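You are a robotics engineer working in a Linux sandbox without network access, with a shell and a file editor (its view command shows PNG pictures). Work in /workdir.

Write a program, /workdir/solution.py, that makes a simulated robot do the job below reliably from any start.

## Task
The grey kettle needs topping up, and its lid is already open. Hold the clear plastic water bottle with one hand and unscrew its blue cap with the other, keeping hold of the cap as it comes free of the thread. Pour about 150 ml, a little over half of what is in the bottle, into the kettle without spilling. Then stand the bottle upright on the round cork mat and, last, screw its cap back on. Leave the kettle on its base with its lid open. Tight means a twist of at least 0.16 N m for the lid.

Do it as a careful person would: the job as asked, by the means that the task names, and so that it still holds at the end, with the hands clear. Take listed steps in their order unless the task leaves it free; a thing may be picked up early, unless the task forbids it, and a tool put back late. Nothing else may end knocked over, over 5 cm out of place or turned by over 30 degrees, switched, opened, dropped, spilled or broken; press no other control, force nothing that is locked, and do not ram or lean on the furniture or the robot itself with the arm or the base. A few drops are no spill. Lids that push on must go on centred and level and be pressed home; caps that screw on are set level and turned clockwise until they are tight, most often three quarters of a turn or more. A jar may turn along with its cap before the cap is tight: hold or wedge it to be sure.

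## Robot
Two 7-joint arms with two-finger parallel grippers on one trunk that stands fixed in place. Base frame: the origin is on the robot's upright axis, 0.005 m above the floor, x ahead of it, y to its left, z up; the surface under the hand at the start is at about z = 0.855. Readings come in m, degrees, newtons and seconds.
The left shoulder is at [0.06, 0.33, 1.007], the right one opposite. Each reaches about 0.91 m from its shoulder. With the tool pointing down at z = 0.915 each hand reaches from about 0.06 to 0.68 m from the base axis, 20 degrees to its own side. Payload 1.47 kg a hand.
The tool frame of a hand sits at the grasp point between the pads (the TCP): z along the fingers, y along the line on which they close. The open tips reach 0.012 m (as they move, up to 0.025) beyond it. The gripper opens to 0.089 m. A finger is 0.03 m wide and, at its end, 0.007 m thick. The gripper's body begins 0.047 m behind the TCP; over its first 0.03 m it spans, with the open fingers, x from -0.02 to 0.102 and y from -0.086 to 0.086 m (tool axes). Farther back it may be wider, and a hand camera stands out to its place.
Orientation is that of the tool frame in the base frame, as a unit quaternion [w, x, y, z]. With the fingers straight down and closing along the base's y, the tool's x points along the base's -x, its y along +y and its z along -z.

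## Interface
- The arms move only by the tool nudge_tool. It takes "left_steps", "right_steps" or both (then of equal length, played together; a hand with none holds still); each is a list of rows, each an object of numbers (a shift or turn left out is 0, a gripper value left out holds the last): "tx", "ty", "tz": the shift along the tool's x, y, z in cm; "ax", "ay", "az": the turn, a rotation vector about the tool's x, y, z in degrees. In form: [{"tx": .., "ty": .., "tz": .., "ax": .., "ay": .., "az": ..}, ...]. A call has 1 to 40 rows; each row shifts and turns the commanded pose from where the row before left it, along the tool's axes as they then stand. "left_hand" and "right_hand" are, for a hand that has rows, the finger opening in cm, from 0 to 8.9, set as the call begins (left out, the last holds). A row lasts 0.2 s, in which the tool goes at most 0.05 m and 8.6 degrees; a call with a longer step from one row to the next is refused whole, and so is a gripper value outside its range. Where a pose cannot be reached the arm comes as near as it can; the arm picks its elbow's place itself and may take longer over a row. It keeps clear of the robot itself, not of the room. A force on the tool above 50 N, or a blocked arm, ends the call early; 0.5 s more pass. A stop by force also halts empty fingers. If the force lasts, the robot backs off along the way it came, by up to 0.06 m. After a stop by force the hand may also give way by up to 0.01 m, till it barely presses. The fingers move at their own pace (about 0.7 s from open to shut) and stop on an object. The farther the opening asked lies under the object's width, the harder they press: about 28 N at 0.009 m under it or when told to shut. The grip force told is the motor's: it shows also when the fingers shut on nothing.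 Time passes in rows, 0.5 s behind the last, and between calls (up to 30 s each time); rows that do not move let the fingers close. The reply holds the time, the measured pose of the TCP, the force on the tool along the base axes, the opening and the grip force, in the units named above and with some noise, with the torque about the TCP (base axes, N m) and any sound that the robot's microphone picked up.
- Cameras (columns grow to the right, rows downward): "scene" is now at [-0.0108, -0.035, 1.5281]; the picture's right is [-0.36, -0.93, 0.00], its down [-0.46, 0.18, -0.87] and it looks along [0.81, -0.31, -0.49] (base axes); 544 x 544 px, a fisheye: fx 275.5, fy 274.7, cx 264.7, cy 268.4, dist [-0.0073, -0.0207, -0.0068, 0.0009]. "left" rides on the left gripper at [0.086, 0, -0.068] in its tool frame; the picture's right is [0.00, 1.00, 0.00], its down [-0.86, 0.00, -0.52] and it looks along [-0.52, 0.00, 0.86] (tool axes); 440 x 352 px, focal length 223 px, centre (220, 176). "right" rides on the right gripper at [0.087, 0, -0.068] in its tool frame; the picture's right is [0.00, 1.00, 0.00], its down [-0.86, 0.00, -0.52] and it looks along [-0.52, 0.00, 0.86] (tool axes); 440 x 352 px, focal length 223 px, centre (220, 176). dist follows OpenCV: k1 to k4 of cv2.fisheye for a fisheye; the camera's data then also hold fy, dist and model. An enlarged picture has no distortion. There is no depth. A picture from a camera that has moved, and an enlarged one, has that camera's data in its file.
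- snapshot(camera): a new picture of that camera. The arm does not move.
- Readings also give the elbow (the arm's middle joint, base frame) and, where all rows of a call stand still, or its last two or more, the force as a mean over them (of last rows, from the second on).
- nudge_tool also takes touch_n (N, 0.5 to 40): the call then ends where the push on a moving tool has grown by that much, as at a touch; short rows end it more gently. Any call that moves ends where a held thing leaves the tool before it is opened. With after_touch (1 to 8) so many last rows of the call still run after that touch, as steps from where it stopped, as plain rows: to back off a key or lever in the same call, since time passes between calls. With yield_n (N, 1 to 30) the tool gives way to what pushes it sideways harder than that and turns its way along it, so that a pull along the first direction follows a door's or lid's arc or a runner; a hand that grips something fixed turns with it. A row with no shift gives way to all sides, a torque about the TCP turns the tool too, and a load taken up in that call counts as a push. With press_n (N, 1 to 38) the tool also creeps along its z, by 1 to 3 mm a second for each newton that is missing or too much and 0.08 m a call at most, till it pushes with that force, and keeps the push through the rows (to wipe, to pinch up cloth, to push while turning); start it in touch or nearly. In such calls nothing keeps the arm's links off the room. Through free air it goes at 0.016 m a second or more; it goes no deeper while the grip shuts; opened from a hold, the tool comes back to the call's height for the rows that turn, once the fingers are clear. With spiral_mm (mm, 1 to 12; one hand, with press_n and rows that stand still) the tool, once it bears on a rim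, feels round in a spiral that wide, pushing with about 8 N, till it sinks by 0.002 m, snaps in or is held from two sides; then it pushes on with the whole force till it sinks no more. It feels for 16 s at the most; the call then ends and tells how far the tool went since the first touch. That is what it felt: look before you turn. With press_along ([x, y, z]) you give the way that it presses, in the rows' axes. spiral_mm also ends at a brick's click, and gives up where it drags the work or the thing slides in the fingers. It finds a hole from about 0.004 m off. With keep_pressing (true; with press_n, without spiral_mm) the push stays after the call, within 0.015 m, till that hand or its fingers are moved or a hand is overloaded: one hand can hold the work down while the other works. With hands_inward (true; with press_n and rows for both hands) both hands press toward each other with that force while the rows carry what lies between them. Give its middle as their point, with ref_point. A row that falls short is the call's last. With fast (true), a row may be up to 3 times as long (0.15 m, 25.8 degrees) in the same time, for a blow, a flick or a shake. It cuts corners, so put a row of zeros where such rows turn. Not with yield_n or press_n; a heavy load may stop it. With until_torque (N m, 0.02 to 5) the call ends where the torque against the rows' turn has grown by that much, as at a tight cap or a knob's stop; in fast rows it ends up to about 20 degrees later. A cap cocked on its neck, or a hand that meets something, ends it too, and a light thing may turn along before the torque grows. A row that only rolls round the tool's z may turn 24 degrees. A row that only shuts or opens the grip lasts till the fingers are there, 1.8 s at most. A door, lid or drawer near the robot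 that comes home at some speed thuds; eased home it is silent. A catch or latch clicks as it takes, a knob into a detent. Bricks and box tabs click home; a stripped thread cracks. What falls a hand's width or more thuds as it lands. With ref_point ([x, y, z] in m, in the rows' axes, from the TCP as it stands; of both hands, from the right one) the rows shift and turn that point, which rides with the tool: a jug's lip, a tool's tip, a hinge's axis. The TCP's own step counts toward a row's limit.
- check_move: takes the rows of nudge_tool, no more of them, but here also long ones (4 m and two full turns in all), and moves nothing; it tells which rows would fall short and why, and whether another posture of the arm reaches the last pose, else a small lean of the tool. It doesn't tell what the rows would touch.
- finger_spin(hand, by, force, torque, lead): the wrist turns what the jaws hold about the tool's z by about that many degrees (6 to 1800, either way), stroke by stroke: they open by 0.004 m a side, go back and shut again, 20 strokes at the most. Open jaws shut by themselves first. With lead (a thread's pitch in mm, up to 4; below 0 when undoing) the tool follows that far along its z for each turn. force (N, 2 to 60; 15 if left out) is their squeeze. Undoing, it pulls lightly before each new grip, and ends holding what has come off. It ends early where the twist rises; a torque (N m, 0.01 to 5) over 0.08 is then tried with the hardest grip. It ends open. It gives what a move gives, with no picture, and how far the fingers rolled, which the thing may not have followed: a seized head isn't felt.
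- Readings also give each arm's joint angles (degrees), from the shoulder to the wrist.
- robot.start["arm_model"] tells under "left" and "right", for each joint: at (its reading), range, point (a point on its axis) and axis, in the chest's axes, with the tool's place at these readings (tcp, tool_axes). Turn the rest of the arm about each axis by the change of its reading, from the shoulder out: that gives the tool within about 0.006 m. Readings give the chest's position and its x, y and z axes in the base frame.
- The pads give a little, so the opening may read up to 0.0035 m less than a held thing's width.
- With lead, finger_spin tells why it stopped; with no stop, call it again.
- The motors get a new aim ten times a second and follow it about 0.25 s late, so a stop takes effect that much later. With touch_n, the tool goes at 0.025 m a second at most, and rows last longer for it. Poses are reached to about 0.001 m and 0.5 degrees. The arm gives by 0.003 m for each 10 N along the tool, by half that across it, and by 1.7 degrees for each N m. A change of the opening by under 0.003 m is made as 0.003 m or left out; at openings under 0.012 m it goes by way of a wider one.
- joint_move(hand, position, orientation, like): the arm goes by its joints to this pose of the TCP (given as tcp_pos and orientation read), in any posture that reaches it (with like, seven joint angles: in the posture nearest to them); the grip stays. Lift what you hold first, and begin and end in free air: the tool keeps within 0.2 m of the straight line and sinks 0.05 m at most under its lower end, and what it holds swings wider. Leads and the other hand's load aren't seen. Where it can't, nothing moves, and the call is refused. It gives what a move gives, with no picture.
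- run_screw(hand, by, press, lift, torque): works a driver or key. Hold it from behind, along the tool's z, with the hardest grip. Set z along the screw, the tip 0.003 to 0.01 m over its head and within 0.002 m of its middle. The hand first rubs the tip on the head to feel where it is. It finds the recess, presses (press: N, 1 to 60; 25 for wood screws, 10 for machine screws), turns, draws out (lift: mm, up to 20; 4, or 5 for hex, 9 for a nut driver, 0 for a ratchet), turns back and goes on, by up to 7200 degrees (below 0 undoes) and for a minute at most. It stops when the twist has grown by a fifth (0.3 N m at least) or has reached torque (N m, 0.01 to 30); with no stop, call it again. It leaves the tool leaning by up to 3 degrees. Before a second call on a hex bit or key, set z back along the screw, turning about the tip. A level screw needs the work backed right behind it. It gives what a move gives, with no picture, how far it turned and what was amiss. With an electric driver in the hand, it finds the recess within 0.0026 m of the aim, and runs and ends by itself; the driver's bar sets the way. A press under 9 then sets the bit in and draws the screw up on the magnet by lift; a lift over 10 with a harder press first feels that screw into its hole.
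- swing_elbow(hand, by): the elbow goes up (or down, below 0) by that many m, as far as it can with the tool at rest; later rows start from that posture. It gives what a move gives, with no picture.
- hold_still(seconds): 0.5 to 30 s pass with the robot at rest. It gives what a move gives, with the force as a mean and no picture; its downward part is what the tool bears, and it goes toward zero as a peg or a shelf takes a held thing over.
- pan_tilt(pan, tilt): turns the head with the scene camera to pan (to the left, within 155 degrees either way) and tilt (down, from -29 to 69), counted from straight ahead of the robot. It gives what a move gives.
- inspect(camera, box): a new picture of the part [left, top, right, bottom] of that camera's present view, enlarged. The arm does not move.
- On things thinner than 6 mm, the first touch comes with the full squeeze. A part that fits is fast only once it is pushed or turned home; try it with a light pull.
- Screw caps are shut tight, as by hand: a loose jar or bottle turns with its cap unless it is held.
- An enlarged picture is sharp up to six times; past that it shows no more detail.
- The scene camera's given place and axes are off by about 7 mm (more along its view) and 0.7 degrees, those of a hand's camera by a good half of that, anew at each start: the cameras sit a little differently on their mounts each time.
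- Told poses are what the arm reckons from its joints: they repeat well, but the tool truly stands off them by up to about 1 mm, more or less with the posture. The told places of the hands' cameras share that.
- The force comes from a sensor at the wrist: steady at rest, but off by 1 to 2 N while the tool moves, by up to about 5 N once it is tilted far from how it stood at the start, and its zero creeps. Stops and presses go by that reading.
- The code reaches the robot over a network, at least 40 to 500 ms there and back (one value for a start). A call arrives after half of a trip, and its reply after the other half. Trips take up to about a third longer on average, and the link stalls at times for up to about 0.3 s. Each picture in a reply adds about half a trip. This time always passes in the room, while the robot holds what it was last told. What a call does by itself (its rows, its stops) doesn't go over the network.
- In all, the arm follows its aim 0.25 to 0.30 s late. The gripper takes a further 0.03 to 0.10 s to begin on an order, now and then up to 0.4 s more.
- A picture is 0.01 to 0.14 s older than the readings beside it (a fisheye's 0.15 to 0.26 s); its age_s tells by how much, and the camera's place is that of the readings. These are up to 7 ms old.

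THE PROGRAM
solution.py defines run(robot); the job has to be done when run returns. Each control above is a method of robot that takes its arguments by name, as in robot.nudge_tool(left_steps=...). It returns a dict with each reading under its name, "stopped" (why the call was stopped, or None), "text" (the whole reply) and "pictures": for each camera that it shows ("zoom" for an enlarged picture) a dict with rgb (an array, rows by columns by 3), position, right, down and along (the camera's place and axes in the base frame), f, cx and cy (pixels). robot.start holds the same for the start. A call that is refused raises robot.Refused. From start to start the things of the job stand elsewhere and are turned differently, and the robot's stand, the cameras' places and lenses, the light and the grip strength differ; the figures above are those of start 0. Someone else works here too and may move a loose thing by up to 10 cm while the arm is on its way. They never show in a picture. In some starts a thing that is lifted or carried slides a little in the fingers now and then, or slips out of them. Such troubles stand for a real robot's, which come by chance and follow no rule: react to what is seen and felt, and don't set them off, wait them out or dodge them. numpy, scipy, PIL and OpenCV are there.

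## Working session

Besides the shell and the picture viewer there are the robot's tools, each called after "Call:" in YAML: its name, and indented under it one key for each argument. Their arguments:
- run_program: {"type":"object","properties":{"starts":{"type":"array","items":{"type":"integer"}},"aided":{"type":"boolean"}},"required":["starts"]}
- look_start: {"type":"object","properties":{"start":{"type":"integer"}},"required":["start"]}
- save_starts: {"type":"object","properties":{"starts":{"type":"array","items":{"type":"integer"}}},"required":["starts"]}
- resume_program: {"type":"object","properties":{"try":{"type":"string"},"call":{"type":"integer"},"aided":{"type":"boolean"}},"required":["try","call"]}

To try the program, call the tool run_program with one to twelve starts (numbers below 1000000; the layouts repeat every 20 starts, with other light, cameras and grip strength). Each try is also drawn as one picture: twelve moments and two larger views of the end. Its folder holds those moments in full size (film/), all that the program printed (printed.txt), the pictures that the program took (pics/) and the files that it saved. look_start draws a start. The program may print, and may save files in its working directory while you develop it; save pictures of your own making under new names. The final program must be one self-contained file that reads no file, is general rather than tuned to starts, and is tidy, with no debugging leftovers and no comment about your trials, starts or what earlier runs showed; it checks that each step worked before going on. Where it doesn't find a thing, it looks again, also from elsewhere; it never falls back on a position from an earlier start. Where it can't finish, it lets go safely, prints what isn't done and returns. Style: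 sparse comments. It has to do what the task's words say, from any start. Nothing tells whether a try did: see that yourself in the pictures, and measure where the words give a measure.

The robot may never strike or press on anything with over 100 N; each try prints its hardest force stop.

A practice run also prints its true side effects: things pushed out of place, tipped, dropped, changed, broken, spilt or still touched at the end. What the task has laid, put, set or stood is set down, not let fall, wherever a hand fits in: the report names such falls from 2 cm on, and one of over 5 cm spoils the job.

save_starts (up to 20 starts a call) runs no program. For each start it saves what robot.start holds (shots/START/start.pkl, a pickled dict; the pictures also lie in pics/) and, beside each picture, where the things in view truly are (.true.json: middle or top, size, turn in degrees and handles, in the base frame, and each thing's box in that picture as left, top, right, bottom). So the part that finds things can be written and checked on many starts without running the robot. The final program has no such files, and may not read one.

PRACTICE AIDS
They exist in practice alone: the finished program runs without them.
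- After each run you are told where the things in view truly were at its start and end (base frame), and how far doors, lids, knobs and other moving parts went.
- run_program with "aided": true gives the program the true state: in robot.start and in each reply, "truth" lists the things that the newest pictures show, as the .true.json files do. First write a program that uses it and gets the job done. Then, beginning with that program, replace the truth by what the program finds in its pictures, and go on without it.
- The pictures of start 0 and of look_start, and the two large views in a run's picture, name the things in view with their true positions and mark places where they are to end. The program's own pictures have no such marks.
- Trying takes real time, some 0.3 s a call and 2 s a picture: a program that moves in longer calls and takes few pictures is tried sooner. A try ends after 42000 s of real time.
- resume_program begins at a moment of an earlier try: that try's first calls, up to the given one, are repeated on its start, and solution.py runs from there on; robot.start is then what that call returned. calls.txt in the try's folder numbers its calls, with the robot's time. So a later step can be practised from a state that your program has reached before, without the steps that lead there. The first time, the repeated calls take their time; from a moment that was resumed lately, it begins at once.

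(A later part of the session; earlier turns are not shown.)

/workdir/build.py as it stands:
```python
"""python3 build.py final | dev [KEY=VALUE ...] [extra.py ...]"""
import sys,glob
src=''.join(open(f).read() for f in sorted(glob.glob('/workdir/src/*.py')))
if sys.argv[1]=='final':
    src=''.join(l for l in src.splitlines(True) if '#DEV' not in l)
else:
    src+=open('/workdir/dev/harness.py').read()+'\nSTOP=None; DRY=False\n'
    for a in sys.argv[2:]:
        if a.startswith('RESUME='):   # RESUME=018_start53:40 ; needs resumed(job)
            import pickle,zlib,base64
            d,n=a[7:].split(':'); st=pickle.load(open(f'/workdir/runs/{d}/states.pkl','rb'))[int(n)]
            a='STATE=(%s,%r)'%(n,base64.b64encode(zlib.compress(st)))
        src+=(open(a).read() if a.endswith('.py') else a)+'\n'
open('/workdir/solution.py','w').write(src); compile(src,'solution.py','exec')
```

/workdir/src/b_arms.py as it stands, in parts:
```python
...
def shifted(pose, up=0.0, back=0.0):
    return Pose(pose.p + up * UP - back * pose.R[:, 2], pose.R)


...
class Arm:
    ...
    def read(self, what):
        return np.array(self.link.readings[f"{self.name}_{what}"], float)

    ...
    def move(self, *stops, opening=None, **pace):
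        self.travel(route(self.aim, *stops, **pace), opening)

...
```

```bash
cd /workdir && sed -n 380,720p src/c_job.py
```

```text
            tilt = flow.tilt + (min(flow.missing + 35, 115) - flow.above_lip) / ML_PER_DEGREE
            self.tip(tilt, 3.0)
            flow.run_till(self.link.time - TILT_LEAD)
            flow.tilt, load = tilt, self.weigh()
            flow.run_till(self.link.time)
            while flow.above_lip > min(flow.missing + 20, 40):
                heavier, load = load, self.weigh()
                beat = self.link.time - flow.time
                flow.run_till(self.link.time, heavier - load)
                note("dose", tilt, "onset", flow.odds @ flow.onsets, "above", round(flow.above_lip), "missing", round(flow.missing))  #DEV
                if flow.odds @ flow.within(1.5 * beat) > flow.missing:
                    print(f"Poured about {flow.odds @ (flow.poured + flow.within(beat)):.0f} ml.")
                    return
        raise Failed(f"only about {DOSE_ML - flow.missing:.0f} ml came out")

    # Screwing the cap

    def cap_pose(self, point, twist):
        """The left hand with the cap's top at a point; `twist` counts from the middle of the wrist's range."""
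        R = overhead(bearing(point - self.left.shoulder) + twist, self.lean)
        return Pose(point - CAP_DEPTH * R[:, 2], R)

    def cap_place(self, pose):
        """The point and twist of a pose of the left hand."""
        point = pose.p + CAP_DEPTH * pose.R[:, 2]
        return point, wrapped(bearing(pose.R[:, 0]) - bearing(point - self.left.shoulder))

    def cap_route(self, point=None, twist=None, step=0.03, swing=7.0):
        """Poses to a new point and twist; what is left out stays."""
        here, now = self.cap_place(self.left.aim)
        point, twist = here if point is None else point, now if twist is None else twist
        swing = min(swing, 8.0) if self.lean else swing
        count = int(max(np.linalg.norm(point - here) / step, abs(twist - now) / swing)) + 2
        stops = [self.cap_pose(p, t) for p, t in zip(np.linspace(here, point, count), np.linspace(now, twist, count))]
        return route(self.left.aim, stops[1]) + route(*stops[1:], swing=max(swing, 8.5))

    def lean_for(self, place):
        """The left hand leans outward where it cannot reach the top straight from above."""
        distance = flat_distance(place, self.left.shoulder)
        return np.interp(distance, [0.61, 0.68], [14.0, 25.0]) if distance > 0.555 else 0.0

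    def come_over_top(self, end, holding):
        """Centre the left hand over the bottle, at one end (-1 or 1) of the twist that it has there.

        Returns how far it can twist either way.
        """
        left, hover = self.left, self.top + 0.04 * UP
        left.travel(self.cap_route(hover, 0.0, swing=5.0), None if holding else 0.0)
        if holding:
            self.check_cap()
        twists = np.arange(5, 80 if self.lean else 160, 5)
        sweeps = [left.margins([self.cap_pose(hover, way * t) for t in twists], self.clearance) for way in (-1, 1)]
        span = 5.0 * min(len(list(takewhile(lambda m: m > 0.25, sweep))) for sweep in sweeps)
        note("span", span, self.lean)  #DEV
        if span < 25:
            raise Failed("the left hand cannot reach the bottle's top")
        views = (self.cap_route(self.top - 0.04 * self.cap_pose(self.top, t).R[:, 2], t, swing=20.0)
                 for t in (end * max(span - 60, -span), end * span))
        in_front = HELD_CAP if holding else SHUT_FINGERS
        top = self.sight(left, views, self.top,
                         lambda pic: fit_top(pic, self.top, not holding, hidden=left.placed(in_front)))
        if top is None:
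            raise Failed("the bottle's top was not seen from above")
        self.top = at_height(top, self.top[2])
        return span

    def feel_top(self):
        left = self.left
        left.travel(self.cap_route(self.top + 0.03 * UP))
        if not left.feel(-0.03, 3.0, step=0.0015):
            raise Failed("the cap was not felt")
        tip = left.placed(FINGER_REACH * UP)
        height = tip[2] - 0.5 * CAP_WIDTH * np.tan(np.radians(self.lean))
        self.top, self.counter = at_height(self.top, height), self.counter + height - self.top[2]
        note("felt", self.top)  #DEV
        left.travel(self.cap_route(self.top + 0.025 * UP))

    def grip_cap(self, rise, twist):
        """Take a fresh grip on the cap, which sits `rise` above its tight seat."""
        left = self.left
        left.grip(CAP_WIDTH + 0.018)
        left.travel(self.cap_route(self.top + rise * UP, twist, step=0.008, swing=20.0))
        left.trim()
        left.grip(CAP_WIDTH - 0.012)
        if not left.holds(CAP_WIDTH):
            raise Slipped("the cap could not be gripped")

    def unscrew(self, span):
        left = self.left
        stroke = THREAD_PITCH * span / 180
        for rise in np.arange(0.0, 3 * THREAD_PITCH, stroke):
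            self.grip_cap(min(rise, THREAD_PITCH), -span)
            end = self.cap_place(left.aim)[0] + stroke * UP
            left.travel(self.cap_route(twist=8 - span, swing=3.0))
            left.travel(self.cap_route(end, span, swing=12.0))
            self.cap_mark = self.cap_edge()
            if not left.feel(0.012, 5.0) or not left.holds(CAP_WIDTH):
                self.capped = False
                return
            left.travel(self.cap_route(end))
        raise Failed("the cap does not come off")

    def step_aside(self):
        """Hold the cap left of where the bottle will pass, low and well over the counter."""
        self.left.travel(self.cap_route(self.top + 0.04 * UP, step=0.015) if self.at_bottle() else [self.left.aim])
        y = max(self.top[1], self.mat[1], 0.24) + 0.06
        self.left.travel(self.cap_route(np.array([0.46, y, self.counter + CAP_TOP + 0.075]), 0.0))
        self.check_cap()

    def at_bottle(self):
        return np.linalg.norm(self.cap_place(self.left.aim)[0] - self.top) < 0.03

    def uncap(self):
        self.lean = max(self.lean_for(self.top), self.lean_for(self.mat))
        span = self.come_over_top(-1, holding=False)
        self.feel_top()
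        self.unscrew(span)
        self.with_cap(self.step_aside)

    def cap_rise(self):
        return self.cap_place(self.left.pose)[0][2] - self.top[2]

    def press_cap(self, poses, **options):
        """Follow the poses while pushing the cap down; it must end round the neck, not on its lip."""
        left = self.left
        stopped = left.follow(poses, press_n=6.0, press_along=(-UP @ left.aim.R).tolist(), **options)
        left.aim = Pose(left.pose.p - 0.002 * UP, left.aim.R)
        note("pressed", self.cap_place(left.pose)[0] - self.top)  #DEV
        if self.cap_rise() > SEATED_RISE:
            raise Slipped("the cap does not sit on the neck")
        return stopped

    def seat_cap(self):
        left = self.left
        left.travel(self.cap_route(self.top + 0.02 * UP, step=0.015))
        left.trim()
        self.check_cap()
        left.feel(-0.017, 6.0)
        note("seated", self.cap_place(left.pose)[0] - self.top)  #DEV
        if self.cap_rise() > SEATED_RISE:
            self.press_cap([left.aim], spiral_mm=6.0)
            self.top = at_height(self.cap_place(left.pose)[0], self.top[2])

    def screw_on(self):
        left = self.left
        if self.lean_for(self.top) > self.lean + 5:
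            self.lean = self.lean_for(self.top)
            raise Slipped("the cap needs another grip to reach the bottle")
        span = self.come_over_top(1, holding=True)
        self.seat_cap()
        for stroke in range(int(450 / span)):
            if stroke or not left.holds(CAP_WIDTH):
                self.grip_cap(min(self.cap_rise(), THREAD_PITCH), span)
            stopped = self.press_cap(self.cap_route(twist=-span), until_torque=0.25)
            if stopped:
                break
        turned = (2 * stroke + 1) * span - self.cap_place(left.pose)[1]
        note("tight", self.cap_place(left.pose)[0] - self.top, turned, left.read("moment"))  #DEV
        self.capped = True
        if not stopped or "torque" not in stopped or turned < 170:
            self.unscrew(span)
            raise Slipped("the cap did not run down its thread")
        left.grip(CAP_WIDTH + 0.018)

    def recap(self):
        self.with_cap(self.screw_on)
        self.park_left()
        self.withdraw_right()
        if not wears_cap(self.close_up(self.top, 0.05, self.right), self.top):
            raise Failed("the capped bottle is not seen on the mat")

    # Getting a slipped cap back

    def cap_edge(self):
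        """How far down the held cap reaches in the left hand's picture, as a length."""
        middle = self.left.placed(CAP_DEPTH * UP)
        pic = self.close_up(middle, 0.04, self.left)
        patches = blobs(blue_mask(pic), 1000, 5)
        if not patches:
            raise Slipped("the cap is not between the fingers")
        note("cap edge", (np.percentile(patches[0][:, 1], 99.5) - pic["cy"]) / pixels_per_metre(pic, middle))  #DEV
        return (np.percentile(patches[0][:, 1], 99.5) - pic["cy"]) / pixels_per_metre(pic, middle)

    def check_cap(self):
        if not self.left.holds(CAP_WIDTH) or abs(self.cap_edge() - self.cap_mark) > 0.0015:
            raise Slipped("the cap slid in the fingers")

    def with_cap(self, action):
        """Do something with the cap in the left hand, and get it back whenever it slips."""
        for attempt in range(5):
            try:
                if attempt:
                    self.fetch_cap()
                return action()
            except Slipped as reason:
                print(f"Taking the cap again: {reason}.")
        raise Failed("the cap keeps slipping")

    def fetch_cap(self):
        left = self.left
        self.park_left()
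        if not left.holds(CAP_WIDTH) and wears_cap(self.close_up(self.top, 0.05), self.top):
            return self.unscrew(self.come_over_top(-1, holding=False))
        if self.right.holds(2 * BOTTLE_RADIUS):
            self.withdraw_right()
            self.right.rise_to(RIGHT_REST.p[2])
            self.right.move(RIGHT_REST)
        yaw, lean = None, self.lean
        for _ in range(8):
            if left.holds(CAP_WIDTH):
                yaw = self.lay_cap(lean - 90.0 if lean == TURNING_LEAN else lean)
            place, axis = self.find_cap()
            ready = axis[2] > 0 and not self.on_mat_edge(place, 0.02)
            lean = self.pick_cap(place, axis, yaw, self.lean if axis[2] > 0 else TURNING_LEAN)
            if ready and lean == self.lean and left.holds(CAP_WIDTH):
                self.park_left()
                return self.take_bottle()
        raise Failed("the cap could not be picked up")

    def find_cap(self):
        """Where the loose cap lies, and its axis."""
        self.left.grip(CAP_WIDTH + 0.018)
        self.park_left()
        return self.search("cap", lambda pic: find_blue(pic, self.counter, False, self.top + AROUND_BOTTLE),
                           self.look_over_cap)

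    def look_over_cap(self, guess, arm):
        left, rough = self.left, fit_cap(self.close_up(guess, 0.05, arm), guess)[0]
        if rough is None:
            return None
        rough = at_height(rough, self.ground(rough))
        reach = np.clip(flat_distance(rough, left.shoulder), 0.3, 0.52) * heading(bearing(rough - left.shoulder))
        hover = at_height(left.shoulder + reach, self.top[2] + 0.05)
        views = (self.cap_route(hover, twist) for twist in (70.0, -70.0, 0.0))
        place = self.sight(left, views, rough + 0.02 * UP, lambda pic: fit_cap(pic, rough)[0])
        axis = None if place is None else fit_cap(self.close_up(rough, 0.045, left), rough)[1]
        if axis is None:
            self.park_left()
            return None
        return at_height(place, rough[2]), axis

    def way_down(self, place, twist):
        """Poses that take the left hand across to a place on the counter and down to just over it."""
        here, now = self.cap_place(self.left.aim)
        low = at_height(place, self.counter + 0.07)
        across = np.linspace(here, at_height(place, (here[2] + low[2]) / 2), 4)
        stops = [self.cap_pose(p, t) for p, t in zip(across, np.linspace(now, twist, 4))]
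        return route(self.left.aim, *stops[1:], self.cap_pose(low, twist), step=0.03)

    def pick_cap(self, place, axis, last_yaw, wanted_lean):
        """Pinch the cap across its width and lift it, leaning as wanted if there is room; returns the lean."""
        left, outward = self.left, bearing(place - self.left.shoulder)
        twists = range(-105, 106, 30) if axis[2] else wrapped(bearing(axis) - outward + np.array([0, 180]))

        def option(twist, lean):
            way, low = self.way_down(place, twist), shifted(pinching(place, outward + twist, lean), 0.02)
            undoing = not axis[2] and last_yaw is not None and abs(wrapped(outward + twist - last_yaw)) > 90
            finger_on_mat = self.on_mat_edge(place, 0.04) * abs(low.R[:, 1] @ heading(bearing(place - self.mat)))
            cost = abs(twist) / 900 + 0.7 * (lean != wanted_lean or undoing) + 0.5 * finger_on_mat
            return way + route(way[-1], low), cost, (way, low, lean)

        way, low, lean = left.best([option(t, lean) for t in twists for lean in (wanted_lean, 0.0, 28.0)],
                                   self.room_beside_bottle)
        note("pick", place, axis, "lean", lean, "twist", self.cap_place(way[-1])[1], left.record)  #DEV
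        left.travel(way + route(way[-1], low))
        left.trim()
        left.feel(-0.03, 3.0, step=0.0015)
        left.move(shifted(left.aim, 0.003))
        left.grip(CAP_WIDTH - 0.012)
        self.cap_mark = self.cap_edge()
        left.move(low, way[-1], step=0.02)
        return lean

    def lay_cap(self, lean):
        """Put the cap down with that lean of the hand, where there is room to turn it; returns the hand's yaw."""
        left = self.left

        def option(spot, twist):
            way, yaw = self.way_down(spot, twist), bearing(spot - left.shoulder) + twist
            leaning = [Pose(way[-1].p, overhead(yaw, angle)) for angle in (lean, TURNING_LEAN)]
            return way + route(way[-1], *leaning), 0.3 * flat_distance(spot, left.aim.p), (way, leaning[0], yaw)

        spots = [np.array([x, y, self.counter]) for x in (0.42, 0.5) for y in np.arange(0.03, 0.44, 0.1)]
        way, leaning, yaw = left.best([option(spot, twist) for spot in spots for twist in (-90, -50, 50, 90)
                                       if flat_distance(spot, self.mat) > MAT_RADIUS + 0.08], self.room_beside_bottle)
        note("lay", way[-1].p, "yaw", yaw, "lean", lean, left.record)  #DEV
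        left.travel(way + route(way[-1], leaning))
        if not left.feel(-0.07, 2.5, step=0.0015):
            raise Failed("the counter was not felt under the cap")
        left.move(shifted(left.aim, 0.001))
        left.grip(CAP_WIDTH + 0.018)
        left.move(leaning, way[-1], step=0.02)
        return yaw

    # Giving up

    def free_left(self):
        if self.capped:
            self.left.grip(WIDE_OPEN)
        self.park_left()

    def free_right(self):
        if self.right.holds(2 * BOTTLE_RADIUS):
            self.right.feel(-0.08, 2.5)
        if self.right.aim.p[2] < self.counter + CAP_TOP:
            self.withdraw_right()

    def put_cap_away(self):
        if self.left.holds(CAP_WIDTH):
            self.lay_cap(self.lean)

    def let_go(self):
        """Put down what is held and take the hands away."""
        for step in (self.free_left, self.free_right, self.put_cap_away):
            try:
                step()
            except Failed as trouble:
                print(f"While letting go: {trouble}.")


def run(robot):
    job = Job(robot)
    steps = [("find the things", job.survey), ("take hold of the bottle", job.take_bottle),
             ("unscrew the cap", job.uncap), ("pour the water", job.pour),
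             ("stand the bottle on the mat", job.stand_on_mat), ("screw the cap back on", job.recap)]
    for index, (name, step) in enumerate(steps):
        note("=====", name)  #DEV
        try:
            step()
        except Failed as reason:
            print(f"Stopped: {reason}. Not done: {', '.join(name for name, _ in steps[index:])}.")
            if job.top is not None:
                job.let_go()
            return
```

```bash
cd /workdir && cat dev/harness.py dev/scen.py dev/mock.py dev/p2.py dev/weigh.py dev/brief.py
```

```text
# ---- dev harness
import time as _time, traceback as _tb
np.set_printoptions(precision=4, suppress=True, linewidth=200)
_LOG = open('log.txt', 'w')
def note(*a): print('  *', *[round(float(x), 4) if isinstance(x, (float, np.floating)) else x for x in a], file=_LOG, flush=True)
class _Spy:
    def __init__(s, robot):
        s.r = robot; s.start = robot.start; s.Refused = robot.Refused; s.n = 0; s.th = {}; s.truth(robot.start)
    def truth(s, r):
        for t in r.get('truth', []):
            if t['name'] in ('large water bottle', 'lid', 'cork trivet', 'kettle base'):
                v = (t.get('centre'), t.get('yaw'), t.get('tilt'))
                if s.th.get(t['name']) != v: print('      T', t['name'], *v, file=_LOG)
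                s.th[t['name']] = v
    def __getattr__(s, name):
        def call(**kw):
            _save_state(s.n); w = _time.time(); s.n += 1
            if HOOK: kw = HOOK(s, name, kw) or kw
            try: r = getattr(s.r, name)(**kw)
            except s.Refused as e:
                print(s.n, name, 'REFUSED', e, file=_LOG, flush=True); raise
            hands = [h for h in ('left', 'right') if h + '_steps' in kw or kw.get('hand') == h] or (['right'] if name == 'hold_still' else [])
            arg = {k: (len(v) if k.endswith('steps') else v) for k, v in kw.items() if k not in ('position', 'orientation', 'like', 'hand', 'press_along', 'box')}
            out = [s.n, name[:6], ' '.join('%s=%s' % (k.replace('_steps', ''), round(v, 2) if isinstance(v, float) else v) for k, v in arg.items()), 't', r.get('time_s'), 'w%.0f' % (_time.time() - w)]
            for h in hands:
                if h + '_contact_force' in r:
                    out += [r[h + '_tcp_pos'], 'F', r.get(h + '_mean force') or r[h + '_contact_force'], *([r[h + '_contact_force'][2]] if name == 'hold_still' else []), 'M', r[h + '_moment'], 'o', r[h + '_opening'], 'q', [round(v) for v in r[h + '_joint angles']]]
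            ex = [l for l in r['text'].split('\n') if not l.startswith(('left_', 'right_', 'time_s', 'chest', 'head', 'left joints', 'right joints')) and 'of its own' not in l]
            print(*out, *(['!!', ex] if ex else []), file=_LOG); s.truth(r); _LOG.flush()
            return r
        return call
import pickle as _pk, base64 as _b64, zlib as _z
HOOK = None; JOB = None; STATE = None; _STATES = {}
def _plain(v):
    if isinstance(v, Pose): return ('Pose', v.p, v.R)
    if isinstance(v, dict): return {k: (('rgb', x.shape) if k == 'rgb' else _plain(x)) for k, x in v.items() if k != 'truth'}
    return v
def _rich(v):
    if isinstance(v, tuple) and len(v) and isinstance(v[0], str): return Pose(*v[1:]) if v[0] == 'Pose' else np.zeros(v[1], np.uint8)
    if isinstance(v, dict): return {k: _rich(x) for k, x in v.items()}
    return v
def _save_state(n):
    if JOB is None: return
    _STATES[n] = _pk.dumps(_plain(dict(job={k: v for k, v in vars(JOB).items() if k not in ('link', 'left', 'right') and not callable(v)}, readings=JOB.link.readings,
                     **{h: {k: v for k, v in vars(getattr(JOB, h)).items() if k != 'link' and not callable(v)} for h in ('left', 'right')})), 2)
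_init = Job.__init__
def _job_init(self, robot):
    global JOB
    _init(self, robot); JOB = self
Job.__init__ = _job_init
_run = run
def run(robot):
    global SPY
    SPY = _Spy(robot)
    try:
        if STATE:
            SPY.n = STATE[0]; st = _rich(_pk.loads(_z.decompress(_b64.b64decode(STATE[1]))))
            pics = {h: st[h]['first_picture'] for h in ('left', 'right')}
            SPY.start = {**st['readings'], **robot.start, 'pictures': pics}
            job = Job(SPY); vars(job).update(st['job']); vars(job.left).update(st['left']); vars(job.right).update(st['right'])
            if np.allclose(job.top_in_hand, TOP_IN_HAND): job.top_in_hand = TOP_IN_HAND
            resumed(job)
        else: _run(SPY)
    except Exception: note(_tb.format_exc()); print(_tb.format_exc()[-400:])
    _pk.dump(_STATES, open('states.pkl', 'wb'))
# emulated troubles, chosen by layout: SCEN={layout:'name'}
_LAY={0:(.549,-.025),1:(.399,-.023),2:(.535,.06),3:(.602,.124),4:(.422,-.032),5:(.5,.04),6:(.576,.298),7:(.342,.015),8:(.41,.04),10:(.415,-.044),11:(.567,.033),12:(.559,.086),13:(.319,.139),14:(.44,-.11),15:(.337,-.038),16:(.29,.07),17:(.383,-.061),18:(.337,-.112),19:(.34,-.1)}
def _once(name,before=None,after=None,skip=0):
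    f=getattr(Job,name); n=[0]
    def g(self,*a,**k):
        n[0]+=1; now=n[0]==skip+1
        if now and before: note('EMULATE',name); before(self)
        r=f(self,*a,**k)
        if now and after:
            note('EMULATE',name); x=after(self,r)
            if x is not None: return x
        return r
    setattr(Job,name,g)
def _drop(j,r=None): j.left.grip(.05); j.left.grip(.02)
def _slip(j):
    f=j.right.follow
    def g(p,*a,**k):
        del j.right.follow; f(p[:len(p)//2+1]); f([j.right.aim],.085); return 'the held thing left the tool'
    j.right.follow=g
def _setup(s):
    if s=='drop': _once('check_cap',_drop)
    if s=='lowdrop':
        def low(j):
            j.lay_cap(j.lean); p,ax=j.find_cap(); j.pick_cap(p,ax,None,55.); j.lay_cap(-35.); j.left.grip(.02)
        _once('check_cap',low)
    if s=='neck': _once('step_aside',_drop)
    if s=='latedrop': _once('check_cap',_drop,skip=1)
    if s=='middrop': _once('recap',_drop)
    if s.startswith('off'):
        def off(j,r): j.top=j.top+float(s[3:])/1000*unit(EX+EY)
        _once('come_over_top',after=off,skip=1)
    if s=='slip': _once('carry_on',_slip,skip=2)
    if s=='slip2': _once('plan_standing',_slip,skip=0)
    if s=='slide': _once('carry_on',lambda j:(j.right.grip(.074),j.right.grip(.056))and None,skip=1)
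    if s=='tilt':
        def tilt(j):
            r=j.right; g=r.aim; r.grip(.085); r.move(Pose(g.p-0.008*g.R[:,2],g.R@turn(EY,-16))); r.grip(.056); r.move(shifted(r.aim,.038)); r.move(shifted(g,.038))
        _once('carry_on',tilt)
    if s=='lean': Job.lean_for=lambda j,p:25.0
    if s=='moved':
        _once('find_bottle',after=lambda j,r:r+0.07*EY); _once('find_mat',after=lambda j,r:r+0.08*EX,skip=1); _once('glance_at_kettle',after=lambda j,r:r-0.06*EX,skip=0)
_run2=_run
def _run(robot):
    b=robot.th.get('large water bottle')
    if b is None: robot.pan_tilt(pan=0,tilt=45); robot.snapshot(camera='scene'); b=robot.th['large water bottle']
    n=min(_LAY,key=lambda k:np.hypot(*(np.array(_LAY[k])-b[0][:2]))); print('SCEN',n,SCEN.get(n))
    for s in SCEN.get(n,'').split(): _setup(s)
    _run2(robot)
import pickle,glob,json,sys,time
src=''.join(open(f).read() for f in sorted(glob.glob('/workdir/src/*.py')))
exec(src)
np.set_printoptions(precision=2,suppress=True,linewidth=200)
NOTES=[]
def note(*a): NOTES.append(a)
STOP=None; DRY=True
def layout(n):
    T={}
    for f in glob.glob(f'/workdir/shots/{n}/**/*.true.json',recursive=True):
        d=json.load(open(f)); d=d if isinstance(d,list) else d.get('things',d)
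        for t in d: T[t['name']]=t
    z0=T['large water bottle']['foot_top_z'][0]
    return z0,at_height(T['large water bottle']['centre'],z0+CAP_TOP),at_height(T['kettle']['centre'],z0+KETTLE_HEIGHT)+.031*EY,at_height(T['cork trivet']['centre'],z0+.012)
class Fake:
    class Refused(Exception): pass
    def __init__(s,n): s.start=pickle.load(open(f'/workdir/shots/{n}/start.pkl','rb')); s.qs={'left':[],'right':[]}
    def put(s,h,pose,q):
        s.qs[h].append(q)
        return {h+'_tcp_pos':pose.p,h+'_orientation':np.roll(Rotation.from_matrix(pose.R).as_quat(),1),h+'_joint angles':q,'stopped':None}
    def joint_move(s,hand,position,orientation,like): return s.put(hand,Pose(np.array(position),Rotation.from_quat(np.roll(orientation,-1)).as_matrix()),np.array(like))
    def nudge_tool(s,**kw):
        h='left' if 'left_steps' in kw else 'right'; arm=getattr(s.job,h); p,R=arm.pose; q=arm.read('joint angles')
        for r in kw[h+'_steps']:
            t=np.array([r['tx'],r['ty'],r['tz']])/100; a=np.array([r['ax'],r['ay'],r['az']])
            assert np.linalg.norm(t)<=.05 and (np.linalg.norm(a)<=8.6 or (np.abs(a[:2]).max()<1e-4 and abs(a[2])<=24)),r
            p=p+R@t; R=R@Rotation.from_rotvec(a,degrees=True).as_matrix(); q=arm.solve(Pose(p,R),q)[0]; s.qs[h].append(q)
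        return s.put(h,Pose(p,R),q)
def make(n):
    f=Fake(n); j=f.job=Job(f); j.counter,j.top,j.kettle,j.mat=layout(n)
    j.find_kettle=lambda:j.kettle; j.find_mat=lambda:j.mat; j.glance_at_kettle=lambda g:g
    return f,j

from PIL import Image
def load(p):
    d=json.load(open(p.replace('.png','.json'))); d={k:(np.array(v) if isinstance(v,list) and k!='dist' else v) for k,v in d.items()}; d['rgb']=np.array(Image.open(p).convert('RGB')); return d
exec(open('/workdir/dev/mock.py').read())
def setup(n,dtop=0,dmat=0):
    f,j=make(n); NOTES.clear(); j.top=j.top+dtop; j.mat=j.mat+dmat
    j.find_bottle=lambda:j.top; j.glance_at_top=lambda g:g; j.close_up=lambda *a,**k:None
    def sight(arm,poses,guess,fit):
        for p in poses: arm.travel(p)
        return guess
    j.sight=sight
    for a in(j.left,j.right): a.holds=lambda w:True
    def lfeel(up,force,step=0):
        l=j.left
        if l.aim.p[2]<1.0: l.move(Pose(at_height(l.aim.p,j.counter+.027),l.aim.R))
        elif up<-.02: l.move(shifted(l.aim,-.03+.013*np.cos(np.radians(j.lean))+.016*np.tan(np.radians(j.lean))))
        return up<0
    j.left.feel=lfeel
    def rfeel(up,force,step=0): j.right.move(Pose(at_height(j.right.aim.p,j.counter+.112),j.right.aim.R)); return True
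    j.right.feel=rfeel
    j.dose=lambda:j.tip(97.,3.); j.check_hold=lambda:TOP_IN_HAND; j.cap_edge=lambda:0; j.head_camera=f.start['pictures']['scene']; globals().update(wears_cap=lambda *a:j.capped)
    fol=j.left.follow; tot=[0]
    def follow(poses,opening=None,**o):
        a=j.cap_place(j.left.aim)[1]; r=fol(poses,opening,**o)
        if 'until_torque' in o:
            tot[0]+=a-j.cap_place(j.left.aim)[1]
            if tot[0]>270: return 'torque'
        return r
    j.left.follow=follow
    j.left.swing_to(LEFT_REST, [-10, -20, 0, 85, 0, 115, 0]); j.right.swing_to(RIGHT_REST, [-20, -20, 0, 85, 0, 115, -140])
    return f,j
def margin(f,j,h):
    Q=np.array(f.qs[h]); lim=getattr(j,h).limits; M=np.minimum(Q-lim[0],lim[1]-Q); return '%s %.0f(j%d)'%(h[0].upper(),M.min(),M.min(0).argmin()+1)
def trial(n,dtop=0,dmat=0):
    t=time.time(); f,j=setup(n,dtop,dmat); T=j.top; res='ok'; rec=0
    try:
        for s in (j.take_bottle,j.uncap,j.pour,j.stand_on_mat,j.recap): s()
    except Failed as e: res='FAIL %s %s'%(s.__name__,e)
    out=[]
    for a in NOTES:
        if a[0]=='plan grip': out.append('grip %.0f/%.2f'%a[1:])
        if a[0]=='pour': out.append('pour %.0f/%.2f'%a[2:])
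        if a[0]=='span': out.append('span %.0f L%.0f'%a[1:])
    print(n,T[:2],j.mat[:2],*out,'mat %.2f'%j.right.record,margin(f,j,'left'),margin(f,j,'right'),res,'%.1fs'%(time.time()-t))
if __name__=='__main__':
    for n in range(20):
        if n!=9: trial(n)
# independent check of the amount: weigh the hovering bottle against the opened hand, with no arm move in between
NW=5; _P=dict(knots=[],segs=[],win=0.7); _W={}
def _weigh(job,tag):
    r=job.right; g=r.aim; ws=[]
    for i in range(NW):
        r.move(shifted(g,0.0055)); a=_w0(job); r.grip(0.075); b=_w0(job); ws.append(a-b)
        r.move(g); r.grip(0.056)
    _W[tag]=np.sort(ws)[1:-1].mean(); note('WEIGHED',tag,np.round(ws)); print('WEIGHED',tag,np.round(ws))
_po_=Job.pour; _sm_=Job.stand_on_mat; _w0=Job.weigh; _t0=Job.tip
def _pour(self): _weigh(self,'a'); _po_(self)
def _stand(self):
    _sm_(self); _weigh(self,'b'); print('WEIGHED total',round(_W['a']-_W['b']))
    _pk.dump(dict(_P,total=_W['a']-_W['b'],full=_W['a'],segs=[s for s in _P['segs'] if len(s[0])>1]),open('pour.pkl','wb'))
def _tip(self,tilt,swing):
    R=self.right.aim.R; a=np.degrees(np.arctan2(-R[2,1],R[2,0])); _t0(self,tilt,swing); t=self.link.time; n=int(abs(tilt-a)/swing)+1
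    if a>81: _P['knots']+=[(t-.5-.2*n,a),(t-.5,tilt)]; _P['segs'].append(([],[]))
def _w(self):
    w=_w0(self); s=_P['segs'][-1]; s[0].append(self.link.time); s[1].append(w)
    if len(_P['segs'])==2 and len(s[0])==1: self.close_up(self.kettle,0.1); note('STREAM')
    return w
Job.pour=_pour; Job.stand_on_mat=_stand; Job.tip=_tip; Job.weigh=_w
import sys,re
L=open(f'/workdir/runs/{sys.argv[1]}/log.txt').read().split('\n'); a=int(sys.argv[2]); b=int(sys.argv[3]); n=0
for l in L:
    m=re.match(r'(\d+) ',l)
    if m: n=int(m[1])
    if a<=n<=b and 'trivet' not in l and 'kettle' not in l and 'find_mat' not in l and not re.match(r'\d+ (insp|snap)',l):
        l=re.sub(r' t \S+ w\d+','',l); l=re.sub(r' M \[.*?\]','',l) if 'M' not in sys.argv else l; l=re.sub(r' q \[.*?\]','',l) if 'q' not in sys.argv else l
        print(l.strip().replace('large water ','').replace('nudge_ ','').replace(', ',' ')[:170])
```

```bash
cd /workdir && python3 - <<'E'
s=open('dev/p2.py').read()
s=s.replace("        return up<0\n","        elif up<0: l.move(shifted(l.aim,up))\n        return up<0\n")
open('dev/p2.py','w').write(s)
E
python3 dev/p2.py; cat dev/p3.py
```

```text
0 [ 0.55 -0.03] [0.41 0.2 ] grip 56/0.35 span 75 L14 pour 36/0.50 span 75 L14 mat 0.67 L 37(j4) R 10(j7) ok 1.1s
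1 [ 0.4  -0.02] [0.67 0.27] grip 84/0.91 span 75 L14 pour 60/0.74 span 65 L14 mat 0.88 L 34(j4) R 18(j7) ok 1.0s
2 [0.54 0.06] [0.33 0.11] grip 63/0.33 span 155 L0 pour 60/0.63 span 155 L0 mat 1.00 L 18(j7) R 9(j7) ok 1.1s
3 [0.6  0.12] [0.54 0.34] grip 64/0.35 span 75 L14 pour 42/0.50 span 75 L14 mat 0.97 L 51(j4) R 12(j7) ok 1.4s
4 [ 0.42 -0.03] [0.42 0.21] grip 69/0.96 span 155 L0 pour 60/0.74 span 155 L0 mat 0.87 L 16(j7) R 19(j7) ok 0.8s
5 [0.5  0.04] [0.55 0.23] grip 64/0.37 span 155 L0 pour 54/0.58 span 155 L0 mat 0.81 L 18(j7) R 10(j7) ok 1.1s
6 [0.58 0.3 ] [0.4  0.09] grip 81/0.97 span 155 L0 pour 60/0.69 span 155 L0 mat 0.92 L 19(j7) R 15(j7) ok 0.9s
7 [0.34 0.01] [0.42 0.29] grip 87/0.92 span 155 L0 pour 66/0.69 span 155 L0 mat 0.87 L 17(j7) R 17(j4) ok 1.1s
8 [0.41 0.04] [0.53 0.44] grip 71/1.00 span 155 L0 pour 60/0.74 span 155 L0 mat 1.00 L 19(j7) R 11(j7) ok 1.2s
10 [ 0.41 -0.04] [0.42 0.19] grip 87/0.88 span 155 L0 pour 60/0.74 span 155 L0 mat 0.94 L 17(j7) R 20(j7) ok 1.1s
11 [0.57 0.03] [0.43 0.28] grip 66/0.40 span 75 L14 pour 48/0.48 span 75 L14 mat 0.69 L 48(j4) R 15(j7) ok 1.1s
12 [0.56 0.09] [0.41 0.35] grip 64/0.33 span 75 L14 pour 54/0.53 span 75 L14 mat 0.89 L 56(j4) R 9(j7) ok 1.1s
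13 [0.32 0.14] [0.47 0.18] grip 85/1.00 span 155 L0 pour 66/0.62 span 155 L0 mat 1.00 L 18(j7) R 14(j4) ok 1.0s
14 [ 0.44 -0.11] [0.6 0.2] grip 60/0.54 span 75 L14 pour 60/0.74 span 75 L14 mat 0.75 L 51(j4) R 15(j4) ok 1.1s
15 [ 0.34 -0.04] [0.57 0.23] grip 95/0.88 span 155 L0 pour 60/0.74 span 155 L0 mat 0.73 L 19(j7) R 16(j7) ok 1.0s
16 [0.29 0.07] [0.47 0.24] grip 102/0.91 span 155 L0 pour 60/0.74 span 155 L0 mat 0.83 L 18(j7) R 18(j7) ok 1.1s
17 [ 0.38 -0.06] [0.43 0.42] grip 88/0.88 span 155 L0 pour 60/0.74 span 155 L0 mat 1.00 L 16(j7) R 18(j7) ok 1.0s
18 [ 0.34 -0.11] [0.55 0.14] grip 86/0.80 span 155 L0 pour 66/0.61 span 155 L0 mat 0.97 L 15(j7) R 14(j4) ok 1.1s
19 [ 0.34 -0.1 ] [0.49 0.17] grip 99/0.82 span 155 L0 pour 60/0.74 span 155 L0 mat 0.90 L 16(j7) R 17(j7) ok 1.0s
exec(open('/workdir/dev/p2.py').read().split("if __name__")[0])
_best=Arm.best
def best(self,options,clearance):
    poses,label=_best(self,options,clearance)
    ms=list(self.margins(poses,clearance)); k=int(np.argmin(ms)); q=self.read('joint angles')
    for p in poses[:k+1]: q=self.solve(p,q)[0]
    pose=poses[k]; points=self.chain(q)[0]
    centres = np.vstack([np.linspace(points[3], points[5], 6), np.linspace(points[6], pose.p, 4)[:2],points[6] - 0.097 * pose.R[:, 2], pose.p + HAND_BALLS @ pose.R.T])
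    c=clearance(centres)-np.r_[np.full(9, 0.05), np.full(len(HAND_BALLS), 0.025)]
    print('    at %d/%d'%(k,len(ms)),'m %.2f'%ms[k],q.round(),'clear %.3f ball %d'%(c.min(),c.argmin()),'elbow',points[3])
    return poses,label
Arm.best=best
for n in map(int,sys.argv[1:]): trial(n)
```

```bash
cd /workdir && grep -H SCEN runs/022_*/printed.txt; grep -H -E "seated" runs/021_*/log.txt | cut -c1-100
```

```text
runs/022_start63/printed.txt:SCEN 3 middrop
runs/022_start64/printed.txt:SCEN 4 drop
runs/022_start65/printed.txt:SCEN 5 neck
runs/022_start68/printed.txt:SCEN 8 latedrop
runs/022_start74/printed.txt:SCEN 14 slip
runs/022_start76/printed.txt:SCEN 16 lowdrop
runs/022_start77/printed.txt:SCEN 17 drop
runs/022_start78/printed.txt:SCEN 18 tilt
runs/022_start81/printed.txt:SCEN 1 lean
runs/022_start90/printed.txt:SCEN 10 off4 moved
runs/022_start93/printed.txt:SCEN 13 slip2
runs/022_start95/printed.txt:SCEN 15 slide off7
runs/021_start60/log.txt:  * seated [ 0.0004 -0.0013  0.0093]
runs/021_start61/log.txt:  * seated [0.0009 0.0002 0.0039]
runs/021_start62/log.txt:  * seated [0.0003 0.     0.0032]
runs/021_start66/log.txt:  * seated [ 0.0007 -0.0003  0.0034]
runs/021_start67/log.txt:  * seated [ 0.     -0.0006  0.0038]
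runs/021_start70/log.txt:  * seated [ 0.0006 -0.0003  0.0022]
runs/021_start71/log.txt:  * seated [-0.0003  0.0004  0.0077]
runs/021_start72/log.txt:  * seated [0.0004 0.0003 0.0096]
runs/021_start73/log.txt:  * seated [-0.0006 -0.0007  0.0031]
runs/021_start75/log.txt:  * seated [-0.0004 -0.0004  0.003 ]
runs/021_start79/log.txt:  * seated [-0.0001 -0.0005  0.0032]
```

```bash
cd /workdir && python3 build.py dev DRY=True "SCEN={4:'drop',14:'slip',16:'lowdrop',17:'drop',1:'lean',10:'off4',13:'slip2',15:'off7',8:'lowdrop'}" dev/scen.py
```

```text
(no output)
```

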